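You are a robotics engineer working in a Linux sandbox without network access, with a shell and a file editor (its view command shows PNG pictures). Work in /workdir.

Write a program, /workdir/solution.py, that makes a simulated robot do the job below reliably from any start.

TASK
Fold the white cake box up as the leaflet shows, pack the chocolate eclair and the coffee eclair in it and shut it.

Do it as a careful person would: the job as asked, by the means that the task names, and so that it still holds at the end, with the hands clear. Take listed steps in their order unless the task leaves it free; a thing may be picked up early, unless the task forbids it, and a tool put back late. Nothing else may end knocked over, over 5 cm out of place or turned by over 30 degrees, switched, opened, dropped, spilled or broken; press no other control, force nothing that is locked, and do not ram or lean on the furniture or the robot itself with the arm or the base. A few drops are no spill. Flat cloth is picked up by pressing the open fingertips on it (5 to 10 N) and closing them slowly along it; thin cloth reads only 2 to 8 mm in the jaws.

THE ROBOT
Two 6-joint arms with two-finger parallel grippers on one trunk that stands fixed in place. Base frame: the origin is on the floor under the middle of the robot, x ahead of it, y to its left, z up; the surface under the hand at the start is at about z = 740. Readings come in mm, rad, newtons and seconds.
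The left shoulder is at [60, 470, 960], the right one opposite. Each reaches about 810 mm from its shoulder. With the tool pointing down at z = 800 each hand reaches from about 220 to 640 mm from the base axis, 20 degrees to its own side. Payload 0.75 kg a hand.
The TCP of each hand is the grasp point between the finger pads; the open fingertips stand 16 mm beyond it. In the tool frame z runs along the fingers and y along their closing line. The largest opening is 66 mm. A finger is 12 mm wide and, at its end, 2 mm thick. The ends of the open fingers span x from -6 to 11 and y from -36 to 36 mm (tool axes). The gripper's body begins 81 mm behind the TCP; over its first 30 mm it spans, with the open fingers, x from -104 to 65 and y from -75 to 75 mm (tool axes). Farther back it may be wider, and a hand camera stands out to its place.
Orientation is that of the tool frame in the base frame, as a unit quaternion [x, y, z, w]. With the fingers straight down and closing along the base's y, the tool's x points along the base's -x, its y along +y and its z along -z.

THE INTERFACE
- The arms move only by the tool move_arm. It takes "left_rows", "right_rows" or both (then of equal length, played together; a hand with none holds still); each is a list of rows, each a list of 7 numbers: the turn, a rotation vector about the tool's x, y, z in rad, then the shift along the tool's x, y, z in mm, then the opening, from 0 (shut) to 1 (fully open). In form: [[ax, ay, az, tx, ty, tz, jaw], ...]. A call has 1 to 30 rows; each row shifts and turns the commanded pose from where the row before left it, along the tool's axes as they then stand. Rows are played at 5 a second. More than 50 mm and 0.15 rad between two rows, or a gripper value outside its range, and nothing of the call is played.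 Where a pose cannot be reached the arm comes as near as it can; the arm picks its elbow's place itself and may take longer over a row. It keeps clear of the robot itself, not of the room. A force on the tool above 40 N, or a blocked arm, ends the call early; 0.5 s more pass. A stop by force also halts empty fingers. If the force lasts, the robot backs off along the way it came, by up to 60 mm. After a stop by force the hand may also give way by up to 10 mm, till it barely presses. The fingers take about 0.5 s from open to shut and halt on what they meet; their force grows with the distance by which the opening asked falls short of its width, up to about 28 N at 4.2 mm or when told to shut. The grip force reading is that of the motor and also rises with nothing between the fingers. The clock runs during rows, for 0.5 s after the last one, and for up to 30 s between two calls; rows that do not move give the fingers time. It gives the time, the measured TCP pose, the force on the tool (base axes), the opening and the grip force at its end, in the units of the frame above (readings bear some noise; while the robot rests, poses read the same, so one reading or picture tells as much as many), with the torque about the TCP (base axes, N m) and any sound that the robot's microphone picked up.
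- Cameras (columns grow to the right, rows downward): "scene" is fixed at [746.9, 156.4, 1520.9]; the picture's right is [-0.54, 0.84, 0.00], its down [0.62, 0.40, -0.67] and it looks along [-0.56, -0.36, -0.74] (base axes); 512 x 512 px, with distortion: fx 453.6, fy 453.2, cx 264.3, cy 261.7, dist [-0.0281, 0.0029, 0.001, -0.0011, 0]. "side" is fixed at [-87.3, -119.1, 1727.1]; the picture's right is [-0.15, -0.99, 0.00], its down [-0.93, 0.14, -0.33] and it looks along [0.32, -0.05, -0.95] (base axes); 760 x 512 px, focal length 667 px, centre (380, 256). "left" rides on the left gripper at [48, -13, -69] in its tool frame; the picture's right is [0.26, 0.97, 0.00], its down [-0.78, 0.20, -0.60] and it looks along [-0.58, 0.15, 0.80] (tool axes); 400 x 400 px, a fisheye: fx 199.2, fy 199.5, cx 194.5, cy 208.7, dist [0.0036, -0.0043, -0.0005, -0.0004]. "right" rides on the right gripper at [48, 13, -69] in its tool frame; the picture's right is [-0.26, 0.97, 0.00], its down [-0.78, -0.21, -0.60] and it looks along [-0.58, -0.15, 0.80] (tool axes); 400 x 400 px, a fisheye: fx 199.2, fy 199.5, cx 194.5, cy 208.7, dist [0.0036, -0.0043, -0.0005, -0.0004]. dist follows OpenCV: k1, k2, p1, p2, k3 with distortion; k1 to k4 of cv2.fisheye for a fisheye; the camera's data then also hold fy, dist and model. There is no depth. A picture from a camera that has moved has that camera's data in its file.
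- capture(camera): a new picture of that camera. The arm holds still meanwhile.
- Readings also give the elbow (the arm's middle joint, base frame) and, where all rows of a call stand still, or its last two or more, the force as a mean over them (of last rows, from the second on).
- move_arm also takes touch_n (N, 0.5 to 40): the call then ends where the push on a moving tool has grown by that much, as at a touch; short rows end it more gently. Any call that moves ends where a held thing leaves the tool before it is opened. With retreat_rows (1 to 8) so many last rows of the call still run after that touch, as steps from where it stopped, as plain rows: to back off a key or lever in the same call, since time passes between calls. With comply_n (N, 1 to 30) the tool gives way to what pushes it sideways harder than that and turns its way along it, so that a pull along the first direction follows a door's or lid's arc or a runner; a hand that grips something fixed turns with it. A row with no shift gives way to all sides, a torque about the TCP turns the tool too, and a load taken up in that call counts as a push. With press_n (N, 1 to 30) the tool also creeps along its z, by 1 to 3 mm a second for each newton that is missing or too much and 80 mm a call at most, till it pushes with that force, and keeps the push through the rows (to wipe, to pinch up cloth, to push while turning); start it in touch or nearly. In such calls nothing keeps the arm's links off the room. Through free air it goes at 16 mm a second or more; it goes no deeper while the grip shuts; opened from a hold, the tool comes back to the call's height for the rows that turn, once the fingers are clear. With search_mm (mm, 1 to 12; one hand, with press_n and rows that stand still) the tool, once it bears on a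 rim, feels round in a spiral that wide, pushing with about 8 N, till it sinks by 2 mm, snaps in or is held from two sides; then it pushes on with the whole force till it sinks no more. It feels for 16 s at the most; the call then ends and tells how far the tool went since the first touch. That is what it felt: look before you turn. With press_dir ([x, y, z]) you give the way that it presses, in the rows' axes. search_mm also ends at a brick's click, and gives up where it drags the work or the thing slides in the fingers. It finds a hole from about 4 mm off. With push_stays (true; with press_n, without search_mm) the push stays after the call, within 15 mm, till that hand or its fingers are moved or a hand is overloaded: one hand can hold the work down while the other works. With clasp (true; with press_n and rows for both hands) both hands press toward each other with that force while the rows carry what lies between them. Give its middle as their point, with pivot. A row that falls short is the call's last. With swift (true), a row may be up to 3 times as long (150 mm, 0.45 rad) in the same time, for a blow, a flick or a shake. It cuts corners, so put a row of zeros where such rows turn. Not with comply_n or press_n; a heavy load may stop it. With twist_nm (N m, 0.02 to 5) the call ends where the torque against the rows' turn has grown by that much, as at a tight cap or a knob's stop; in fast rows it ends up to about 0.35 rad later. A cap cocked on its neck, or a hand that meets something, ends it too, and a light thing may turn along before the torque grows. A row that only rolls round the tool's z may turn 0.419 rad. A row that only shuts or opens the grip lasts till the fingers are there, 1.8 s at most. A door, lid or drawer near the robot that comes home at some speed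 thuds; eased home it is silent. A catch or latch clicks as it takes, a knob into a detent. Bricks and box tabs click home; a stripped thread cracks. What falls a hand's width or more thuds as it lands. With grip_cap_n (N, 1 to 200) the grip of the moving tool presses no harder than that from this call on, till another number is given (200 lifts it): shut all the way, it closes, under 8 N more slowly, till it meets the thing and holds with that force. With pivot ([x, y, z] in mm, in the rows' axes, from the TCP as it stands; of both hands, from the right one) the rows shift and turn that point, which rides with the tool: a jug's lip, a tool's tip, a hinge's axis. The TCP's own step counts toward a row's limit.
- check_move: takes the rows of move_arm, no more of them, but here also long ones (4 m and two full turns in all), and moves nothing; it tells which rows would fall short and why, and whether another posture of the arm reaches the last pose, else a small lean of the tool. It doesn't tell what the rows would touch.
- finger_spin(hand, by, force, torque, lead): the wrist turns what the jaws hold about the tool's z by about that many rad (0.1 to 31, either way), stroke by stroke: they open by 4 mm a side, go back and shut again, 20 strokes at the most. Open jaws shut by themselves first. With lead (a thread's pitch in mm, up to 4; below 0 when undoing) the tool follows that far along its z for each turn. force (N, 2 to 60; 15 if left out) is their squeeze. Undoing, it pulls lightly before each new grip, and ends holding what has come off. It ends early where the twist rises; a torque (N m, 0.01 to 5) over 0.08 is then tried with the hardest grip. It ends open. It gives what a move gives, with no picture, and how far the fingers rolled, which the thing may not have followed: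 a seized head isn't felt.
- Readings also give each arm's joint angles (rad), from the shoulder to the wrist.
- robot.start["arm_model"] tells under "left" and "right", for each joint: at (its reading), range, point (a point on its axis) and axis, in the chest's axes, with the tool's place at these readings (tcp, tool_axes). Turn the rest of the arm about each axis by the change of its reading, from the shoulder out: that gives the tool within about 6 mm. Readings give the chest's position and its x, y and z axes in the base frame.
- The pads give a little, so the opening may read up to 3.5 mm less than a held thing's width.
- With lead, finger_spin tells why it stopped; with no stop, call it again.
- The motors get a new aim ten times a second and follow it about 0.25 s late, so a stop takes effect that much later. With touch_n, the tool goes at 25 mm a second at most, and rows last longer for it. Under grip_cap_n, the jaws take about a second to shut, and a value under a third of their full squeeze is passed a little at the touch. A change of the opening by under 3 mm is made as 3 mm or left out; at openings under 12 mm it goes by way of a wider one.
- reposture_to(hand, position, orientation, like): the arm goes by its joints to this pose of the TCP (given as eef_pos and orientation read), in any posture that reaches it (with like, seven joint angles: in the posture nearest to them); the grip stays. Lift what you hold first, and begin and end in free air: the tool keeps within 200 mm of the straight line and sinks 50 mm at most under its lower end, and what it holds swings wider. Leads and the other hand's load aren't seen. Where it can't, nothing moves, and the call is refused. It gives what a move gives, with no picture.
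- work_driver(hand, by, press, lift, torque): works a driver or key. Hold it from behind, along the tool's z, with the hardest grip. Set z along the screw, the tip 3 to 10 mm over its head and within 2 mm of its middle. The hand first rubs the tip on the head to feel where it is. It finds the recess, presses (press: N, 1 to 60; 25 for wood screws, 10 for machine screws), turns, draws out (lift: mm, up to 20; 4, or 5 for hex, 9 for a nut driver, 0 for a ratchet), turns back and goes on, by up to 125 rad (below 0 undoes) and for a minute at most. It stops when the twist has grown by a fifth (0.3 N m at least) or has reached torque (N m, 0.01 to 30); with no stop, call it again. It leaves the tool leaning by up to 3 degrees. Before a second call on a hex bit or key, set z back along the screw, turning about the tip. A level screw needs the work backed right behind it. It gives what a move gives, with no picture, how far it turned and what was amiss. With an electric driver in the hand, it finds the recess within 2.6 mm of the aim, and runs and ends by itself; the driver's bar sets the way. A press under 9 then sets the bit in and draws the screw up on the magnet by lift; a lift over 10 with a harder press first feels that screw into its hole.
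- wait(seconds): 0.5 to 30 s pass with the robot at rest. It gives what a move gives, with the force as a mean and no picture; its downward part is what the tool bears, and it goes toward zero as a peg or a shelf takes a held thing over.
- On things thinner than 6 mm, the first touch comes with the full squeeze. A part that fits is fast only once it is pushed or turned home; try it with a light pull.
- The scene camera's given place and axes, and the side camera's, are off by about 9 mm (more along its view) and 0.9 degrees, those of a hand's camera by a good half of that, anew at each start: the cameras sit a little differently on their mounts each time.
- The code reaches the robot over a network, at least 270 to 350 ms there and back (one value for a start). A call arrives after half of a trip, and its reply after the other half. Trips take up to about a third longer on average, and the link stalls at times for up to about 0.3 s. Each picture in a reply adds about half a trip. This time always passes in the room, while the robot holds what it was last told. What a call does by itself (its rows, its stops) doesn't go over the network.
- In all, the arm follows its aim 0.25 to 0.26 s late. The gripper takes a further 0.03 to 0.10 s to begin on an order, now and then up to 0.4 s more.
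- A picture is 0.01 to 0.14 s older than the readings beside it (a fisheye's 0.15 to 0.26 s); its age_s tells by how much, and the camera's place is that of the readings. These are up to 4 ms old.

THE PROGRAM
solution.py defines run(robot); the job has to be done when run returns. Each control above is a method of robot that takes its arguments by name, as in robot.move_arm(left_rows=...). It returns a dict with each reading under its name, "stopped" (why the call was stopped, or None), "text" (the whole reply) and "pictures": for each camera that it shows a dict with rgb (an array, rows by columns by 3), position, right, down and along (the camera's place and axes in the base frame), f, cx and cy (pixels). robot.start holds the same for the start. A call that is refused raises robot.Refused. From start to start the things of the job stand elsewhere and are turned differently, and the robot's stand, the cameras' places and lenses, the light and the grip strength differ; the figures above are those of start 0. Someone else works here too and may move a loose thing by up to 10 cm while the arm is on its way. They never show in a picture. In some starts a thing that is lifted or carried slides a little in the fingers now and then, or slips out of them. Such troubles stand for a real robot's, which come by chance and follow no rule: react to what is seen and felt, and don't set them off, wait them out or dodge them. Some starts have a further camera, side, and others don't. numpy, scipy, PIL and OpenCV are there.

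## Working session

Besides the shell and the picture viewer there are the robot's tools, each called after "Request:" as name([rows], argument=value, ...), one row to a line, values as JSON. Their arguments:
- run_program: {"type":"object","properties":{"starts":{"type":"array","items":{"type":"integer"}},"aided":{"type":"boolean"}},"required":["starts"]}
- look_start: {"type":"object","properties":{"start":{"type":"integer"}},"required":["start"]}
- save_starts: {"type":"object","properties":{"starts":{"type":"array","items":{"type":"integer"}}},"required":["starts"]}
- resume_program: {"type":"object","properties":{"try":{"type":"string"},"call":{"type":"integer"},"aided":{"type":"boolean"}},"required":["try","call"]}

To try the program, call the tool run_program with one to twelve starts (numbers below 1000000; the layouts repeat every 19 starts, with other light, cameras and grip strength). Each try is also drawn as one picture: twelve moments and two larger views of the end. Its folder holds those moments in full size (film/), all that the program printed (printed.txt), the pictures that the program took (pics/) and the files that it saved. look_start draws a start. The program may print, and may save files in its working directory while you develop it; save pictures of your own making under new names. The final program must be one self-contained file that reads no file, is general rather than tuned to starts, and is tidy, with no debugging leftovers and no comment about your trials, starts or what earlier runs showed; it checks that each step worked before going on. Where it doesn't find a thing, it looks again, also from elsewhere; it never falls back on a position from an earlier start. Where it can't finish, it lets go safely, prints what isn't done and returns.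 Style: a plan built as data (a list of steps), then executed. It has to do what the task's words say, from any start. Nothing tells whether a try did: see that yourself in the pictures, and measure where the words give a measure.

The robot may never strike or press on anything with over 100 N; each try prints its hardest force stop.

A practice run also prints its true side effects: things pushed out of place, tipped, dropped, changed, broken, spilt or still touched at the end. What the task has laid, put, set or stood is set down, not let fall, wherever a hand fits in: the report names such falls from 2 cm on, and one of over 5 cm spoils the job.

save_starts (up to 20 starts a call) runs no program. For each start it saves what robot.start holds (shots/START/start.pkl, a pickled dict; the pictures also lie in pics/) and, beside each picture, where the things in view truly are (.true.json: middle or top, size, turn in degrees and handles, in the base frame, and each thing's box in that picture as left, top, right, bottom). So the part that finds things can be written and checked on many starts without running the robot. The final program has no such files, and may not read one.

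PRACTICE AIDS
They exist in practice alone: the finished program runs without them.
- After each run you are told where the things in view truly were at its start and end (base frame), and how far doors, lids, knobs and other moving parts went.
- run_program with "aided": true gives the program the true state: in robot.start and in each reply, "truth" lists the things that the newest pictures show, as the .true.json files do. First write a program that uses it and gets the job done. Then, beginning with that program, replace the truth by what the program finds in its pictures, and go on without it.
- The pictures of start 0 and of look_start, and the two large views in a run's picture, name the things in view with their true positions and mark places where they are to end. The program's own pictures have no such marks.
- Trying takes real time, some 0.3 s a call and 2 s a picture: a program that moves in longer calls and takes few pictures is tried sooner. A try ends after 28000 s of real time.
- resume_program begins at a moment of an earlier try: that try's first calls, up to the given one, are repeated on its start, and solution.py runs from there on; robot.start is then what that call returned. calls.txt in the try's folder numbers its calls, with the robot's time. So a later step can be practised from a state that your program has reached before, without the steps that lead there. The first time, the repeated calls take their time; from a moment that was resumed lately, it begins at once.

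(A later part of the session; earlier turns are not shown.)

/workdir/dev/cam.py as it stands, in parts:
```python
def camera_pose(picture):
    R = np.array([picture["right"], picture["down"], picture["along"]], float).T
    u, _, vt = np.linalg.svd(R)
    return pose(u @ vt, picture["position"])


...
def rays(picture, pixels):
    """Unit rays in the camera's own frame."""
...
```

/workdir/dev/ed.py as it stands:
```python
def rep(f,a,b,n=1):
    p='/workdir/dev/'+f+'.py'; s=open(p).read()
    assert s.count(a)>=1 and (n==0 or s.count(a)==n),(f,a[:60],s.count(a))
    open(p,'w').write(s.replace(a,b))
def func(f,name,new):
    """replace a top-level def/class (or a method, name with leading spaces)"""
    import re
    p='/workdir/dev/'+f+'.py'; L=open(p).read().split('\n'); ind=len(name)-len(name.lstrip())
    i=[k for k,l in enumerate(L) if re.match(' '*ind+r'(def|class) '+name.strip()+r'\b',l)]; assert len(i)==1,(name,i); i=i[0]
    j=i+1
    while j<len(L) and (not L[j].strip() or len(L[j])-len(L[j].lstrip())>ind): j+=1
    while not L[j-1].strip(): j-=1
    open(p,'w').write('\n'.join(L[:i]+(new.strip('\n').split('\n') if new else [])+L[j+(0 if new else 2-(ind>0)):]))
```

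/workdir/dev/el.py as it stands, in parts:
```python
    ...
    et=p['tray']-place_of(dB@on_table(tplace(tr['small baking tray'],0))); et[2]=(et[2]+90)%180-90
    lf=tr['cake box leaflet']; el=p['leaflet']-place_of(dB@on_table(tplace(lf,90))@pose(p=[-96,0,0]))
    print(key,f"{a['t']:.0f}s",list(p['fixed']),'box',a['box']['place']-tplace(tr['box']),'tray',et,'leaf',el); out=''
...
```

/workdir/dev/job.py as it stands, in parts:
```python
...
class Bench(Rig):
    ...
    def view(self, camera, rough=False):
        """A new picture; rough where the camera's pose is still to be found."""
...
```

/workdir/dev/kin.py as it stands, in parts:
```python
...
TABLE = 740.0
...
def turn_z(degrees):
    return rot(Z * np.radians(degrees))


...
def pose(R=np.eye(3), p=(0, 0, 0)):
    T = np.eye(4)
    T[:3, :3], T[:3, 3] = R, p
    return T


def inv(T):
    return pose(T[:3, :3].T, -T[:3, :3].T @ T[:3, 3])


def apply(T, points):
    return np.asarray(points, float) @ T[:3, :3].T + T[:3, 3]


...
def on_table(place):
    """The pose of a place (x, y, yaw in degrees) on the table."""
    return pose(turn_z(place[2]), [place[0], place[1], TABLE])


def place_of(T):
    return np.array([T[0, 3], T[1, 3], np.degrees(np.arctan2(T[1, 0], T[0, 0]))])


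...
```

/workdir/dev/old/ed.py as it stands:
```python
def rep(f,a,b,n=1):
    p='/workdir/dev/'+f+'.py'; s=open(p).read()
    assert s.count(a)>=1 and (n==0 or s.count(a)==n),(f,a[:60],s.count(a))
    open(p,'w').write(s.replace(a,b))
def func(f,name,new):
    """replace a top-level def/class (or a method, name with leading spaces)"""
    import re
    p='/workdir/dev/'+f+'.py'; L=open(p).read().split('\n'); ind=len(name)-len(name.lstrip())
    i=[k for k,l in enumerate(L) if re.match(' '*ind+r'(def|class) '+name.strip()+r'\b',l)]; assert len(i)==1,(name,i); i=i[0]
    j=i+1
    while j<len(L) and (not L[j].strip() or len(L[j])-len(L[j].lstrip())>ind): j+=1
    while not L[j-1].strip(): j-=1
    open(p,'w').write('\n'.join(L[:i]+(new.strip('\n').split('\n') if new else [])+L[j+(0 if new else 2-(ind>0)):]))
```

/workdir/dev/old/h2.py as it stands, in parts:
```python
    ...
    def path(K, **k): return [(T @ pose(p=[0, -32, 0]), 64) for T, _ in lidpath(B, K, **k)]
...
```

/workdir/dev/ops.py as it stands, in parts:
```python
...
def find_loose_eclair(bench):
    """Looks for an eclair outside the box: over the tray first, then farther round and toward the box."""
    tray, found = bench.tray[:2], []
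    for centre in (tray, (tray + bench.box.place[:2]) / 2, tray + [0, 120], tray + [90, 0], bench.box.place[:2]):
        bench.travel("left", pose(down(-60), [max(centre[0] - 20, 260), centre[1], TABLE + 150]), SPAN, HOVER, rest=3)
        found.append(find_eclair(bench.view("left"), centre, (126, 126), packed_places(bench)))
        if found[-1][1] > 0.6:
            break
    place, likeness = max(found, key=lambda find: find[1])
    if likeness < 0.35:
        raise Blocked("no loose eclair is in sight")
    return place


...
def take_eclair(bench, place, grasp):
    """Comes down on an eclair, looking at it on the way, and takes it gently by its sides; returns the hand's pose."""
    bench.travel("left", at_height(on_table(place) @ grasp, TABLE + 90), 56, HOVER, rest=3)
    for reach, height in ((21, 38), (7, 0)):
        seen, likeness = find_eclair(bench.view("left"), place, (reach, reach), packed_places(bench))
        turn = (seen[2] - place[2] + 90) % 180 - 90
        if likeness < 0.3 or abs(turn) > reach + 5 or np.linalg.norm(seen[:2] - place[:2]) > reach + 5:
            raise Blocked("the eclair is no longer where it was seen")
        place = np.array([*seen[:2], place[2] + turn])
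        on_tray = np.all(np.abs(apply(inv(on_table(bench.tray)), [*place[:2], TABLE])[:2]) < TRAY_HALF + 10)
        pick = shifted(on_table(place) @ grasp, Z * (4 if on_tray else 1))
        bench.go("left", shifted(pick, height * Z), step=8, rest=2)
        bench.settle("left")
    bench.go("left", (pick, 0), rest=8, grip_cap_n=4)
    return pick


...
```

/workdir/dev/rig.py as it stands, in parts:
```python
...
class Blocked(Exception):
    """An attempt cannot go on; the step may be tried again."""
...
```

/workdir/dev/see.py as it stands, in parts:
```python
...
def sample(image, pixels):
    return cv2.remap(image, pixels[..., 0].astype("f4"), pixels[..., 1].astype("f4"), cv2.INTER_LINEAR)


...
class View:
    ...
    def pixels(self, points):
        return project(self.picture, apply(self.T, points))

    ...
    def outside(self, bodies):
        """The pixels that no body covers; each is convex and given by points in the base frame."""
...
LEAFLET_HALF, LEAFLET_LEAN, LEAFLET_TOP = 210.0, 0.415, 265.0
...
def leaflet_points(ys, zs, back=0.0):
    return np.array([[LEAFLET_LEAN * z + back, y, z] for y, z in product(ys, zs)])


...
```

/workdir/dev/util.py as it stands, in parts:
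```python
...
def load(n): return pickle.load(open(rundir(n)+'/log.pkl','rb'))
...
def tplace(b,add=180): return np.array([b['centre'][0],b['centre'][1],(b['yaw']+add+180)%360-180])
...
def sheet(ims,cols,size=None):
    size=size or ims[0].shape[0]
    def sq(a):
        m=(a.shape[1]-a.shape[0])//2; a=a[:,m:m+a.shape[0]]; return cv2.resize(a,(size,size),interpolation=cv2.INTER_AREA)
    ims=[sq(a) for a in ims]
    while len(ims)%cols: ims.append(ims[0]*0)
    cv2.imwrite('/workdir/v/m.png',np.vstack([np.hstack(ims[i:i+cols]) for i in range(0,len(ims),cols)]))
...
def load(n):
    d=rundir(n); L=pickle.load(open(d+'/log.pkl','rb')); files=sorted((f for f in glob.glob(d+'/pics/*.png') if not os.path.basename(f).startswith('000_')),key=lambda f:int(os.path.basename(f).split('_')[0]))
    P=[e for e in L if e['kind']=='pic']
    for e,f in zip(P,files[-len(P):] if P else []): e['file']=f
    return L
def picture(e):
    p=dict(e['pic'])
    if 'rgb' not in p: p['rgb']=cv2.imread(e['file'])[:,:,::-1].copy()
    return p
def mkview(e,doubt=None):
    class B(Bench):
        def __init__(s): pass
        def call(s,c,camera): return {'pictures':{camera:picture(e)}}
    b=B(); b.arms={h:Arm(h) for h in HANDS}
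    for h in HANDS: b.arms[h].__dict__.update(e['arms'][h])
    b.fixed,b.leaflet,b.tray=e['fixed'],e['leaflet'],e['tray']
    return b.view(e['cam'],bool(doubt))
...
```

View /workdir/v/m.png

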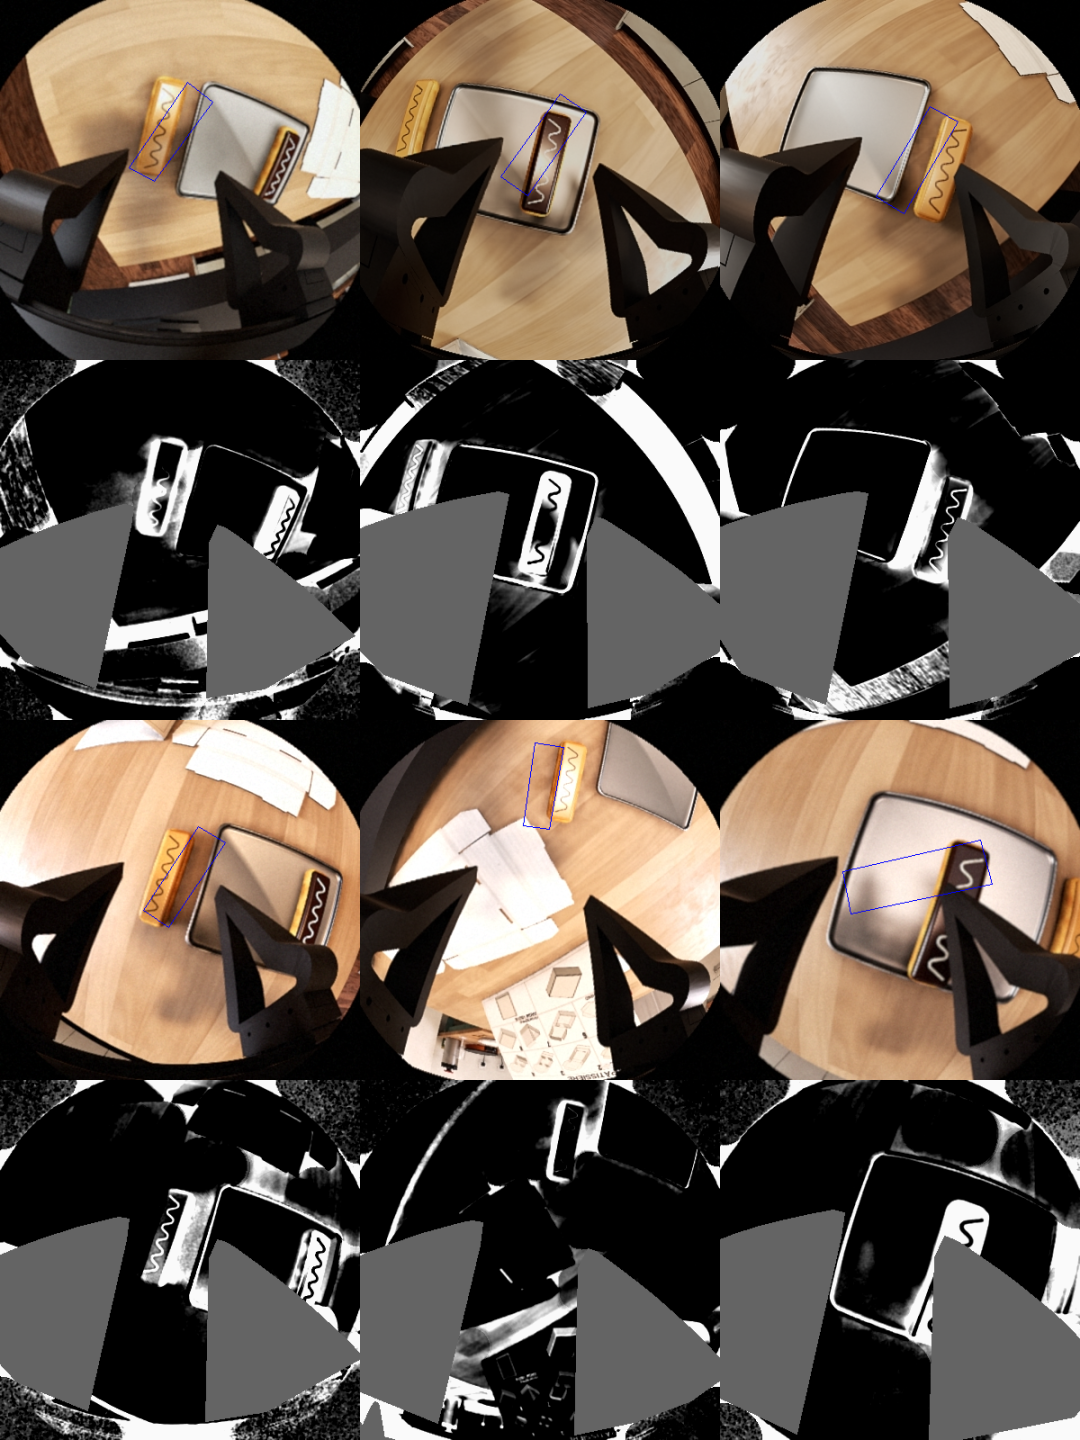

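```bash
cd /workdir/dev && cat > /tmp/e8.py <<'EOF'
import sys; sys.path.insert(0,'/workdir/dev')
from ed import *
func('see','find_eclair','''
def piping(yaw):
    """The wavy line on an eclair that is turned by yaw, as a filter with one cell to a millimetre."""
    y = np.linspace(-LEN, LEN, 121)
    points = np.column_stack([AMP * np.cos(np.pi * y * PER / LEN), y]) @ turn_z(yaw)[:2, :2].T + 48
    line = cv2.polylines(np.zeros((97, 97), "u1"), [np.round(16 * points).astype("i4")], False, 255, 1, cv2.LINE_AA, 4)
    ridge = cv2.GaussianBlur(line / np.float32(255), (0, 0), 0.9) - cv2.GaussianBlur(line / np.float32(255), (0, 0), 2.4)
    return ridge / np.abs(ridge).sum()


LEN, AMP, PER = 40, 6.5, 5
PIPINGS = {yaw: piping(yaw) for yaw in np.arange(-180, 180, 2.5)}


def find_eclair(view, centre, reach, others=()):
    """The place of the best match for an eclair's piping near a point, but for given places, and how good it is."""
    xs, ys = (c + np.arange(-r - 48, r + 49) for c, r in zip(centre, reach))
    px = view.pixels(np.dstack([*np.meshgrid(xs, ys), np.full((len(ys), len(xs)), TABLE + 27)]))
    taken = [apply(on_table(other), list(product((-15, 15), (-50, 50), [27]))) for other in others]
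    grey = sample(np.log(view.rgb.sum(2) + 60), px)
    lines = np.tanh((grey - cv2.GaussianBlur(grey, (0, 0), 2.4)) / 0.04) * sample(view.clear * view.outside(taken), px)
    likeness, (i, j), yaw = max((*cv2.minMaxLoc(np.abs(cv2.matchTemplate(lines, pattern, cv2.TM_CCORR)))[1::2], yaw)
                                for yaw, pattern in PIPINGS.items())
    return np.array([xs[i + 48], ys[j + 48], yaw]), likeness
''')
EOF
python /tmp/e8.py; cat > /tmp/t.py <<'EOF'
exec(open('/workdir/dev/ec.py').read().split("if __name__")[0])
C=pickle.load(open('/workdir/ds/eclair.pk','rb'))
V=[(mkview(c['p']),c['tr']) for c in C if (c['key'],c['p']['n']) in (('70.2',871),('70.2',897),('70.2',927),('70.7',1021),('70.7',1045),('70.5',1190),('70.5',1216),('70.12',1287))]
def tot():
    global PIPINGS
    PIPINGS={yaw: piping(yaw) for yaw in np.arange(-180, 180, 2.5)}
    return np.array([max(find_eclair(v,t,(9,9))[1] for t in tr.values()) for v,tr in V])
for LEN,AMP,PER in [(l,a,5) for l in (38,39,40,41,42) for a in (5,6,7)]:
    r=tot(); print(LEN,AMP,(r*100).round(),r.mean().round(2))
EOF
python /tmp/t.py
```

```text
38 5 [42. 57. 69. 47. 58. 61. 49. 53.] 0.55
38 6 [37. 42. 62. 43. 43. 52. 41. 49.] 0.46
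38 7 [32. 27. 48. 37. 28. 37. 39. 38.] 0.36
39 5 [54. 76. 79. 61. 75. 72. 63. 68.] 0.68
39 6 [48. 58. 72. 55. 59. 63. 56. 55.] 0.58
39 7 [41. 38. 59. 46. 40. 48. 49. 44.] 0.46
40 5 [64. 82. 81. 66. 80. 76. 70. 75.] 0.74
40 6 [58. 66. 75. 61. 65. 67. 64. 62.] 0.65
40 7 [49. 46. 62. 53. 46. 52. 55. 46.] 0.51
41 5 [61. 73. 76. 63. 72. 73. 66. 70.] 0.69
41 6 [55. 57. 70. 59. 58. 65. 60. 58.] 0.6
41 7 [48. 42. 58. 51. 41. 51. 52. 45.] 0.48
42 5 [45. 55. 63. 53. 55. 65. 51. 60.] 0.56
42 6 [43. 41. 57. 48. 43. 56. 45. 52.] 0.48
42 7 [36. 29. 45. 42. 29. 44. 39. 41.] 0.38
```

```bash
cd /workdir/dev && cat > te.py <<'EOF'
import os; os.environ['OMP_NUM_THREADS']='1'; os.environ['OPENBLAS_NUM_THREADS']='1'
exec(open('/workdir/dev/ec.py').read().split("if __name__")[0]); cv2.setNumThreads(1)
from multiprocessing import Pool
AMP=4.6; PIPINGS={yaw: piping(yaw) for yaw in np.arange(-180, 180, 2.5)} if 'LEN' in globals() else PIPINGS
def cases(key):
    L=load(key); dB=pickle.loads([e for e in L if e['kind']=='attempt'][-1]['state'])['mark'].get('dB',np.eye(4)); seen=set(); out=[]
    for i,e in enumerate(L):
        if e['kind']=='eclair':
            p=[x for x in L[:i] if x['kind']=='pic'][-1]
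            sig=(tuple((p['arms']['left']['q']*8).round()),str([t['centre'][0]//9 for n,t in p['truth'].items() if 'eclair' in n]))
            if sig in seen: continue
            seen.add(sig); out.append((p,e['args'],{n[:3]:place_of(dB@on_table(tplace(t,0))) for n,t in p['truth'].items() if 'eclair' in n}))
    return out
def work(key):
    out=key
    for p,(cen,reach,_),tr in cases(key):
        v=mkview(p); got=[]; out+=f" | {p['n']}r{reach[0]}"; t0=time.process_time()
        for k in range(3 if reach[0]>30 else 1):
            f,s=find_eclair(v,cen,np.maximum(reach,35),got); got.append(f)
            n,t=min(tr.items(),key=lambda t:np.linalg.norm(t[1][:2]-f[:2])); x=place_of(inv(on_table(t))@on_table(f)); x[2]=(x[2]+90)%180-90
            ok=np.hypot(*x[:2])<30; out+=f" {s*100:.0f}"+(f"{n[:3]}"+(f"({x[0]:.0f},{x[1]:.0f},{x[2]:.0f})" if abs(x).max()>6 else '') if ok else '-')
            if not ok: break
    return out
if __name__=='__main__':
    with Pool(2) as p:
        for r in p.imap(work,[f"{int(sys.argv[1])}.{d.split('start')[1]}" for d in sorted(glob.glob(f'/workdir/runs/{int(sys.argv[1]):03d}_*'))]): print(r)
EOF
time python te.py 75
```

```text
75.100 | 55r21 62cof(-2,6,1) | 57r7 71cof(-2,7,1) | 76r63 6- | 79r126 76cho 47cof(-4,-15,2) 23- | 82r21 47cho(-1,8,0) | 84r7 59cho(-3,7,0) | 111r63 6- | 152r21 43cho(-2,8,-2) | 156r7 59cho(-1,7,1) | 186r126 75cho 44cof(-4,-21,-1) 23- | 189r21 47cho(-1,8,-0) | 193r7 58cho(-3,8,-0) | 226r21 47cho(-3,8,-1) | 257r63 6- | 260r126 74cho 45cof(-4,-7,2) 22- | 263r21 46cho(-1,8,1) | 265r7 53cho(-1,7,1)
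75.101 | 55r21 80cof | 59r7 79cof | 73r63 12- | 75r126 72cof(-5,6,1) 68cho 24- | 78r21 74cof | 80r7 61cof | 95r63 13- | 167r21 66cho | 170r7 73cho | 188r63 75cho 13- | 192r126 74cof(-5,6,1) 25- | 194r21 75cof | 196r7 61cof(-6,7,1) | 214r63 78cho 70cof 19-
75.103 | 51r21 82cof | 54r7 75cof | 71r63 10- | 74r126 81cho 26- | 77r21 57cho | 80r7 69cho | 111r21 53cho | 145r21 53cho | 147r7 64cho | 178r21 54cho | 216r7 64cho | 241r63 9- | 244r126 81cho 26cof 25- | 246r21 50cho | 250r7 70cho
75.106 | 49r21 84cof | 67r63 13- | 70r126 86cho 76cof 24- | 72r21 53cho | 74r7 76cho | 87r63 13- | 96r7 61cho | 113r63 79cho 16- | 118r126 75cof 25- | 120r126 32- | 122r126 30- | 124r126 26- | 126r126 71cho 20- | 129r21 75cof | 133r7 51cof | 147r63 80cho 15- | 160r21 69cof(1,-6,-0) | 162r7 62cof
75.107
75.110 | 65r21 77cof | 68r7 75cof | 86r63 9- | 89r126 64cho 29- | 91r126 53- | 93r126 36cof 27- | 96r21 78cof | 98r7 73cof | 136r63 9- | 167r21 71cho | 170r7 69cho | 203r126 71cof 67cho(-1,-19,1) 28- | 205r126 19- | 208r21 79cof | 211r7 70cof | 228r63 9- | 231r126 67cho 28- | 233r126 51- | 235r126 39cof 26- | 237r126 82cho 74cof 23- | 240r21 76cof | 244r7 70cof
75.115 | 58r21 79cof | 60r7 74cof | 73r63 13- | 75r126 82cho 25- | 77r21 64cho | 79r7 77cho | 95r63 81cho 14- | 99r126 22- | 101r126 62cof 21- | 103r126 29- | 105r126 26- | 107r126 80cho 22- | 116r63 81cho 15- | 118r126 22- | 124r126 26- | 143r126 24-
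75.118 | 53r21 82cof | 57r7 77cof | 76r63 7- | 79r126 77cof 72cho 24- | 82r21 81cho | 86r7 25- | 101r63 6- | 104r126 78cho 75cof 24- | 107r21 77cho | 109r7 78cho | 141r21 78cho | 144r7 74cho | 170r63 7- | 173r126 78cho 78cof 22- | 176r21 75cho | 178r7 76cho | 245r21 74cho | 249r7 76cho
real	0m18.497s
user	0m32.192s
sys	0m0.270s
```

```bash
cd /workdir/dev && cat > /tmp/e9.py <<'EOF'
import sys; sys.path.insert(0,'/workdir/dev')
from ed import *
rep('see','np.linspace(-LEN, LEN, 121)','np.linspace(-40, 40, 121)')
rep('see','AMP * np.cos(np.pi * y * PER / LEN)','4.6 * np.cos(np.pi * y / 8)')
rep('see','LEN, AMP, PER = 40, 6.5, 5\n','')
rep('see','''    line = cv2.polylines(np.zeros((97, 97), "u1"), [np.round(16 * points).astype("i4")], False, 255, 1, cv2.LINE_AA, 4)
    ridge = cv2.GaussianBlur(line / np.float32(255), (0, 0), 0.9) - cv2.GaussianBlur(line / np.float32(255), (0, 0), 2.4)
''','''    line = cv2.polylines(np.zeros((97, 97), "u1"), [np.round(16 * points).astype("i4")], False, 255, 1, cv2.LINE_AA, 4)
    ridge = np.subtract(*(cv2.GaussianBlur(line.astype("f4"), (0, 0), blur) for blur in (0.9, 2.4)))
''')
rep('ops','[max(centre[0] - 20, 260), centre[1], TABLE + 150]','[max(centre[0] + 10, 260), centre[1] - 25, TABLE + 150]')
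rep('ops','found[-1][1] > 0.6','found[-1][1] > 0.58')
rep('ops','likeness < 0.35:\n        raise Blocked("no loose','likeness < 0.36:\n        raise Blocked("no loose')
rep('ops','((21, 38), (7, 0))','((35, 38), (9, 0))')
rep('ops','if likeness < 0.3 or abs(turn) > reach + 5 or np.linalg.norm(seen[:2] - place[:2]) > reach + 5:','if likeness < 0.36 or abs(turn) > 15:')
rep('ops','tray + [0, 120], tray + [90, 0], bench.box.place[:2])','tray + [0, 110], tray + [100, 0], tray - [100, 0],\n                   bench.box.place[:2])')
EOF
python /tmp/e9.py; cat > /tmp/t.py <<'EOF'
exec(open('/workdir/dev/h.py').read())
ims=[]
for key,cams in (('75.107',['scene']),('75.115',['scene']),('75.110',['scene','left','right'])):
    L=load(key); a=[e for e in L if e['kind']=='acted'][0]
    P=[e for e in L if e['kind']=='pic' and e['n']<=a['n']]; print(key,[(e['n'],e['cam'][0:2]) for e in P])
    for c in cams:
        p=[e for e in P[:-1] if e['cam']==c][-1]; v=mkview(p,c=='scene' and key!='75.110'); im=v.picture['rgb'][:,:,::-1].copy(); im[v.clear<.5,0]=255
        for q in v.pixels(apply(on_table(P[-1]['leaflet']),np.concatenate([leaflet_points(np.linspace(-210,210,21),[0]),leaflet_points([-210,210],np.linspace(0,265,12))]))): cv2.circle(im,tuple(q.astype(int)),2,(0,0,255),-1)
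        ims.append(im)
sheet(ims,3,480)
EOF
python /tmp/t.py
```

```text
75.107 [(5, 'sc'), (6, 'le'), (7, 'ri'), (10, 'sc'), (11, 'le'), (12, 'ri'), (14, 'ri'), (16, 'ri'), (18, 'ri'), (21, 'ri'), (23, 'ri'), (25, 'ri'), (29, 'le'), (31, 'le'), (33, 'le'), (35, 'le'), (37, 'le'), (39, 'le'), (45, 'sc'), (46, 'le'), (47, 'ri'), (49, 'ri')]
75.115 [(5, 'sc'), (6, 'le'), (7, 'ri'), (10, 'sc'), (11, 'le'), (12, 'ri'), (14, 'ri'), (16, 'ri'), (18, 'ri'), (20, 'ri'), (22, 'ri'), (24, 'ri'), (28, 'le'), (30, 'le'), (32, 'le'), (34, 'le'), (36, 'le'), (38, 'le'), (45, 'sc'), (46, 'le'), (47, 'ri'), (50, 'sc'), (51, 'le'), (52, 'ri'), (54, 'ri')]
75.110 [(5, 'sc'), (6, 'le'), (7, 'ri'), (10, 'sc'), (11, 'le'), (12, 'ri'), (15, 'sc'), (16, 'le'), (17, 'ri'), (19, 'ri'), (21, 'ri'), (23, 'ri'), (25, 'ri'), (27, 'ri'), (29, 'ri'), (32, 'le'), (34, 'le'), (36, 'le'), (38, 'le'), (40, 'le'), (42, 'le'), (49, 'sc'), (50, 'le'), (51, 'ri'), (52, 'sc'), (55, 'le'), (56, 'ri'), (57, 'sc'), (59, 'ri')]
```

View /workdir/v/m.png

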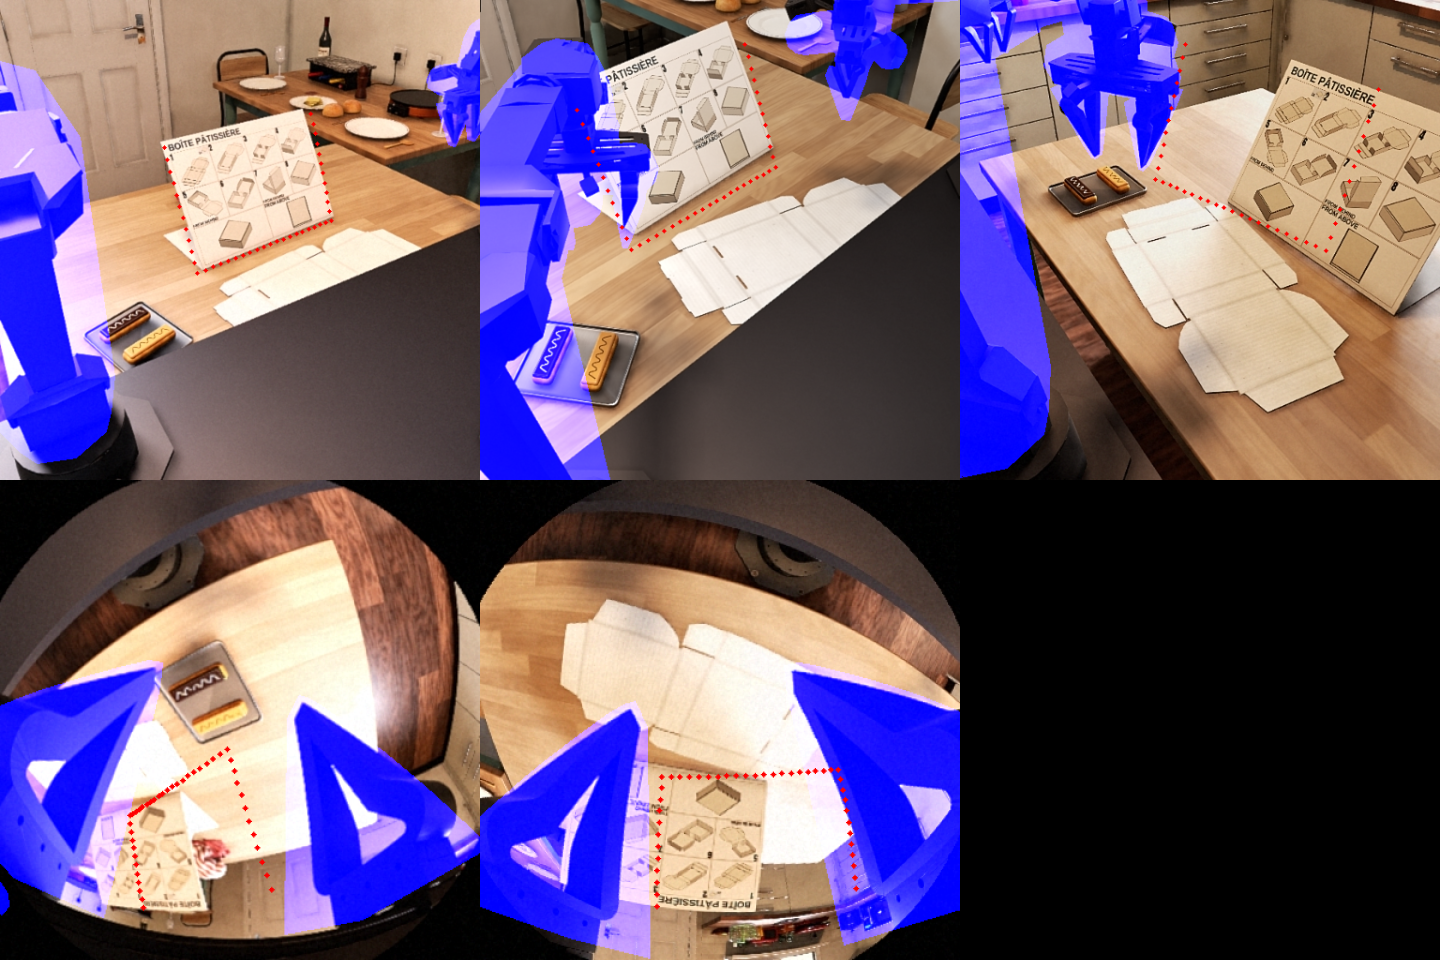

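```bash
cd /workdir/dev && cat > /tmp/t.py <<'EOF'
exec(open('/workdir/dev/h.py').read())
L=load('75.110'); a=[e for e in L if e['kind']=='acted'][0]; tr=a['truth']; dB=on_table(a['box']['place'])@inv(on_table(tplace(tr['box'])))
F=dB@on_table(tplace(tr['cake box leaflet'],90))@pose(p=[-96,0,0])
ims=[]
for key in ('75.100','75.118'):
    L=load(key); a=[e for e in L if e['kind']=='acted'][0]
    P=[e for e in L if e['kind']=='pic' and e['n']<=a['n']]; p=[e for e in P if e['cam']=='side'][-1]; v=mkview(p); F=on_table(P[-1]['leaflet'])
    ys=np.arange(240,-240,-.5); zs=np.arange(290,-20,-.5); G=np.array([[ (LEAFLET_LEAN*z,y,z) for y in ys] for z in zs])
    im=sample(v.picture['rgb'][:,:,::-1].copy(),v.pixels(apply(F,G)))
    for y in range(-200,201,50): cv2.putText(im,str(y),(int((240-y)*2),615),0,.4,(255,0,0)); cv2.line(im,(int((240-y)*2),600),(int((240-y)*2),620),(255,0,0))
    for z in range(0,290,50): cv2.putText(im,str(z),(0,int((290-z)*2)),0,.4,(255,0,0)); cv2.line(im,(0,int((290-z)*2)),(30,int((290-z)*2)),(255,0,0))
    ims.append(im)
cv2.imwrite('/workdir/v/m.png',cv2.resize(np.hstack(ims),None,fx=.8,fy=.8,interpolation=cv2.INTER_AREA))
# plate edge
rows=[]
for key,pts in (('75.107',[(112,373),(479,229)]),('75.115',[(560-480,427),(959-480,152)])):
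    p=[e for e in load(key) if e['kind']=='pic' and e['cam']=='scene'][0]['pic']; C=camera_pose(p)
    for d in rays(p,np.array(pts)*512/480)@C[:3,:3].T: print(key,C[:3,3],d[0]/d[2]*100, [ (z,(C[:3,3]+d*(z-C[2,3])/d[2])[:2]) for z in (800,850)])
EOF
python /tmp/t.py
```

```text
75.107 [-319.3  467.1 1358.9] -96.56015341490158 [(800, array([220.4, 384.8])), (850, array([172.1, 392.2]))]
75.107 [-319.3  467.1 1358.9] -92.49461894477012 [(800, array([ 197.7, -501.7])), (850, array([ 151.4, -415.1]))]
75.115 [-184.4  486.9 1483.9] -63.742271601160304 [(800, array([251.5, 386.6])), (850, array([219.7, 393.9]))]
75.115 [-184.4  486.9 1483.9] -60.19809610900894 [(800, array([ 227.3, -631. ])), (850, array([ 197.2, -549.3]))]
```

View /workdir/v/m.png

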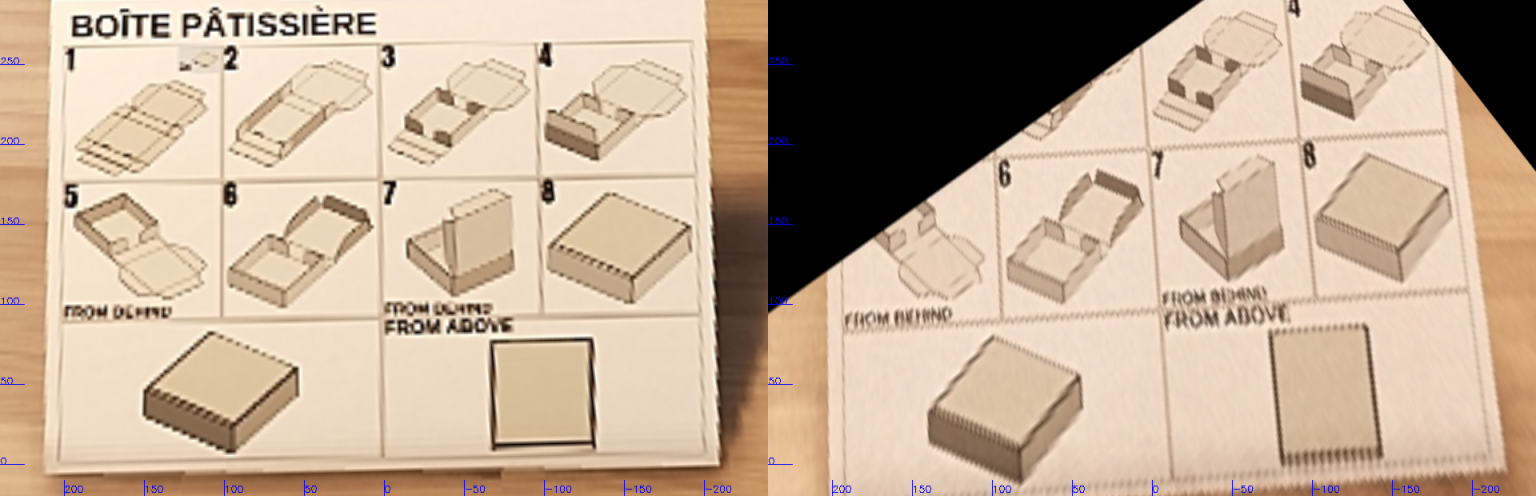

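```bash
cd /workdir/dev && cat > /tmp/t.py <<'EOF'
exec(open('/workdir/dev/h.py').read())
V=[]
for s in (100,101,103,106,107,110,115,118):
    L=load(f'75.{s}'); a=[e for e in L if e['kind']=='acted'][0]; tr=a['truth']; dB=on_table(a['box']['place'])@inv(on_table(tplace(tr['box'])))
    F=dB@on_table(tplace(tr['cake box leaflet'],90)); P=[e for e in L if e['kind']=='pic' and e['n']<=a['n']]
    for c in ['right']+list(P[-1]['fixed']):
        p=dict([e for e in P if e['cam']==c][-1]); p['fixed']=P[-1]['fixed']; v=mkview(p)
        if inv(v.T)[0,3]<500: V.append((v,F))
def plane(v,F,x0,th,z0=0):
    ys=np.arange(230,-230,-1.); ss=np.arange(320,-20,-1.); Y_,S=np.meshgrid(ys,ss)
    G=np.dstack([x0+S*np.sin(np.radians(th)),Y_,z0+S*np.cos(np.radians(th))]); px=v.pixels(apply(F,G))
    g=sample(np.log(v.rgb.sum(2)+60),px); return np.tanh((g-cv2.GaussianBlur(g,(0,0),5))/.08)*sample(v.clear,px)
best=[]
for x0 in range(-108,-83,4):
    for th in (20,22,24,26,28,30,32):
        m=np.mean([plane(v,F,x0,th) for v,F in V],0); best.append(((m**2).mean().round(4),x0,th))
print(len(V),sorted(best)[-6:]); _,x0,th=max(best)
m=np.mean([plane(v,F,x0,th) for v,F in V],0); im=cv2.resize(np.clip(128+200*m,0,255).astype('u1'),None,fx=2,fy=2)
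for y in range(-200,201,50): cv2.putText(im,str(y),(int((230-y)*2),675),0,.4,255); cv2.line(im,(int((230-y)*2),655),(int((230-y)*2),680),255)
for z in range(0,320,50): cv2.putText(im,str(z),(0,int((320-z)*2)),0,.4,255); cv2.line(im,(0,int((320-z)*2)),(30,int((320-z)*2)),255)
cv2.imwrite('/workdir/v/m.png',im)
EOF
python /tmp/t.py
```

```text
15 [(np.float32(0.0728), -92, 28), (np.float32(0.073), -100, 32), (np.float32(0.0746), -96, 28), (np.float32(0.0758), -96, 30), (np.float32(0.0779), -104, 32), (np.float32(0.081), -100, 30)]
```

View /workdir/v/m.png

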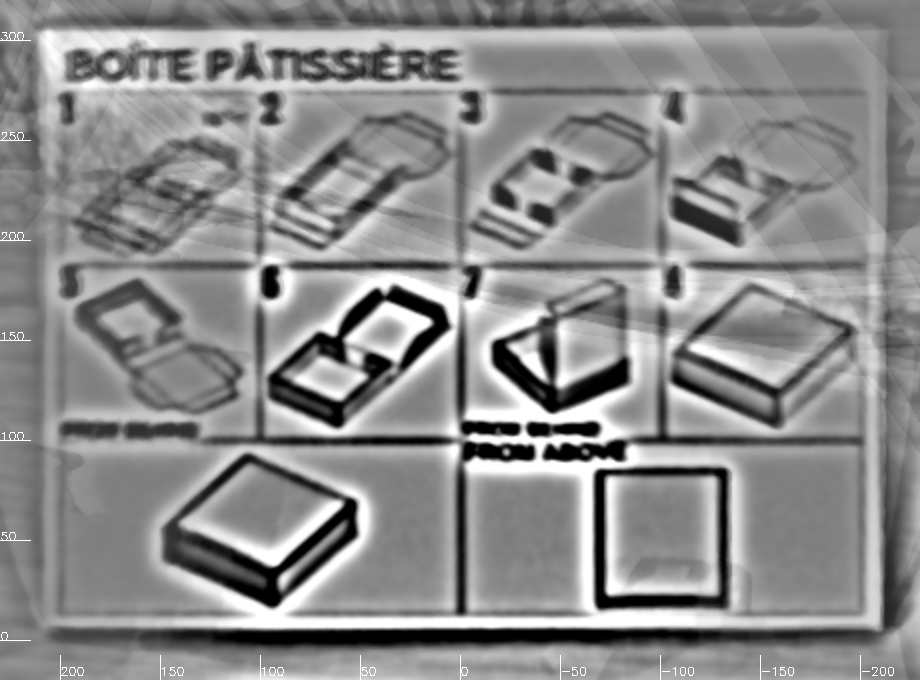

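Request:
save_starts(starts=[19,20,21,22,23,24,25,26,27,28,29,30,31,32,33,34,35,36,37])

```text
shots/19: start.pkl, pics/000_scene.true.json, pics/000_right.true.json, pics/000_left.true.json, pics/000_side.true.json
shots/20: start.pkl, pics/000_scene.true.json, pics/000_right.true.json, pics/000_left.true.json, pics/000_side.true.json
shots/21: start.pkl, pics/000_scene.true.json, pics/000_right.true.json, pics/000_left.true.json, pics/000_side.true.json
shots/22: start.pkl, pics/000_scene.true.json, pics/000_right.true.json, pics/000_left.true.json, pics/000_side.true.json
shots/23: start.pkl, pics/000_scene.true.json, pics/000_right.true.json, pics/000_left.true.json, pics/000_side.true.json
shots/24: start.pkl, pics/000_scene.true.json, pics/000_right.true.json, pics/000_left.true.json, pics/000_side.true.json
shots/25: start.pkl, pics/000_scene.true.json, pics/000_right.true.json, pics/000_left.true.json, pics/000_side.true.json
shots/26: start.pkl, pics/000_scene.true.json, pics/000_right.true.json, pics/000_left.true.json, pics/000_side.true.json
shots/27: start.pkl, pics/000_scene.true.json, pics/000_right.true.json, pics/000_left.true.json, pics/000_side.true.json
shots/28: start.pkl, pics/000_scene.true.json, pics/000_right.true.json, pics/000_left.true.json, pics/000_side.true.json
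shots/29: start.pkl, pics/000_scene.true.json, pics/000_right.true.json, pics/000_left.true.json, pics/000_side.true.json
shots/30: start.pkl, pics/000_scene.true.json, pics/000_right.true.json, pics/000_left.true.json, pics/000_side.true.json
shots/31: start.pkl, pics/000_scene.true.json, pics/000_right.true.json, pics/000_left.true.json, pics/000_side.true.json
shots/32: start.pkl, pics/000_scene.true.json, pics/000_right.true.json, pics/000_left.true.json, pics/000_side.true.json
shots/33: start.pkl, pics/000_scene.true.json, pics/000_right.true.json, pics/000_left.true.json, pics/000_side.true.json
shots/34: start.pkl, pics/000_scene.true.json, pics/000_right.true.json, pics/000_left.true.json, pics/000_side.true.json
shots/35: start.pkl, pics/000_scene.true.json, pics/000_right.true.json, pics/000_left.true.json, pics/000_side.true.json
shots/36: start.pkl, pics/000_scene.true.json, pics/000_right.true.json, pics/000_left.true.json, pics/000_side.true.json
shots/37: start.pkl, pics/000_scene.true.json, pics/000_right.true.json, pics/000_left.true.json, pics/000_side.true.json
```

```bash
cd /workdir/dev; wc -l *.py; cat mk.py; cat cam.py
```

```text
    21 cal.py
    81 calib.py
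    39 cam.py
    38 ds.py
    20 ec.py
    13 ed.py
    17 el.py
    30 ev.py
    33 h.py
   317 job.py
   118 kin.py
    53 lg.py
    13 maps.py
    15 mk.py
   148 model.py
    19 mont.py
   524 ops.py
   118 plan.py
   266 rig.py
    18 sb.py
   355 see.py
   109 shim.py
    16 st.py
    50 sv.py
   176 t1.py
    26 te.py
    10 tr.py
    76 util.py
    18 x_pack.py
  2737 total
# usage: mk.py final | mk.py [from=RUN[.start]:call] [last=N] [flags=a,b] [exp=file]
import sys,pickle,glob,base64
D='/workdir/dev/'
src=''.join(open(D+p+'.py').read() for p in 'head kin cam model rig see calib job ops plan'.split() if glob.glob(D+p+'.py'))
o=dict(a.split('=') for a in sys.argv[1:] if '=' in a)
if 'final' not in sys.argv:
    state,first='',0
    if 'from' in o:
        r,n=o['from'].split(':'); a=r.split('.'); run=sorted(glob.glob(f'/workdir/runs/{int(a[0]):03d}_'+(f'start{a[1]}' if len(a)>1 else '*')))[0]
        e=[l for l in pickle.load(open(run+'/log.pkl','rb')) if l['kind']=='attempt' and l['n']==int(n)][0]
        state,first=base64.b64encode(e['state']).decode(),int(o.get('first',e['step'])); print(run,e['words'])
    src+=f"\nSTATE={state!r}\nFIRST={first}\nLAST={o.get('last',99)}\nFLAGS={o.get('flags','').split(',')!r}\n"+open(D+'shim.py').read()
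    if 'exp' in o: src+=open(D+o['exp']).read()
open('/workdir/solution.py','w').write(src)
compile(src,'solution.py','exec')


def camera_pose(picture):
    R = np.array([picture["right"], picture["down"], picture["along"]], float).T
    u, _, vt = np.linalg.svd(R)
    return pose(u @ vt, picture["position"])


def project(picture, points):
    """Pixels of points given in the camera's own frame."""
    x, y, z = np.moveaxis(np.asarray(points, float), -1, 0)
    k = picture.get("dist", np.zeros(5))
    if picture.get("model") == "fisheye":
        r = np.maximum(np.hypot(x, y), 1e-9)
        t = np.arctan2(r, z)
        t2 = np.minimum(t, 1.5) ** 2
        s = t * (1 + t2 * (k[0] + t2 * (k[1] + t2 * (k[2] + t2 * k[3])))) / r
        a, b = x * s, y * s
    else:
        z = np.maximum(z, 1e-3)
        x, y = np.clip(x / z, -1.5, 1.5), np.clip(y / z, -1.5, 1.5)
        r2 = x * x + y * y
        s = 1 + r2 * (k[0] + r2 * (k[1] + r2 * k[4]))
        a = x * s + 2 * k[2] * x * y + k[3] * (r2 + 2 * x * x)
        b = y * s + k[2] * (r2 + 2 * y * y) + 2 * k[3] * x * y
    return np.stack([picture["cx"] + picture["f"] * a, picture["cy"] + picture.get("fy", picture["f"]) * b], -1)


def rays(picture, pixels):
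    """Unit rays in the camera's own frame."""
    pixels = np.asarray(pixels, float).reshape(-1, 1, 2)
    K = np.array([[picture["f"], 0, picture["cx"]], [0, picture.get("fy", picture["f"]), picture["cy"]], [0, 0, 1]])
    k = np.asarray(picture.get("dist", np.zeros(5)), float)
    if picture.get("model") == "fisheye":
        flat = cv2.fisheye.undistortPoints(pixels, K, k)
    else:
        flat = cv2.undistortPoints(pixels, K, k)
    d = np.column_stack([flat.reshape(-1, 2), np.ones(len(flat))])
    return d / np.linalg.norm(d, axis=1, keepdims=True)
```

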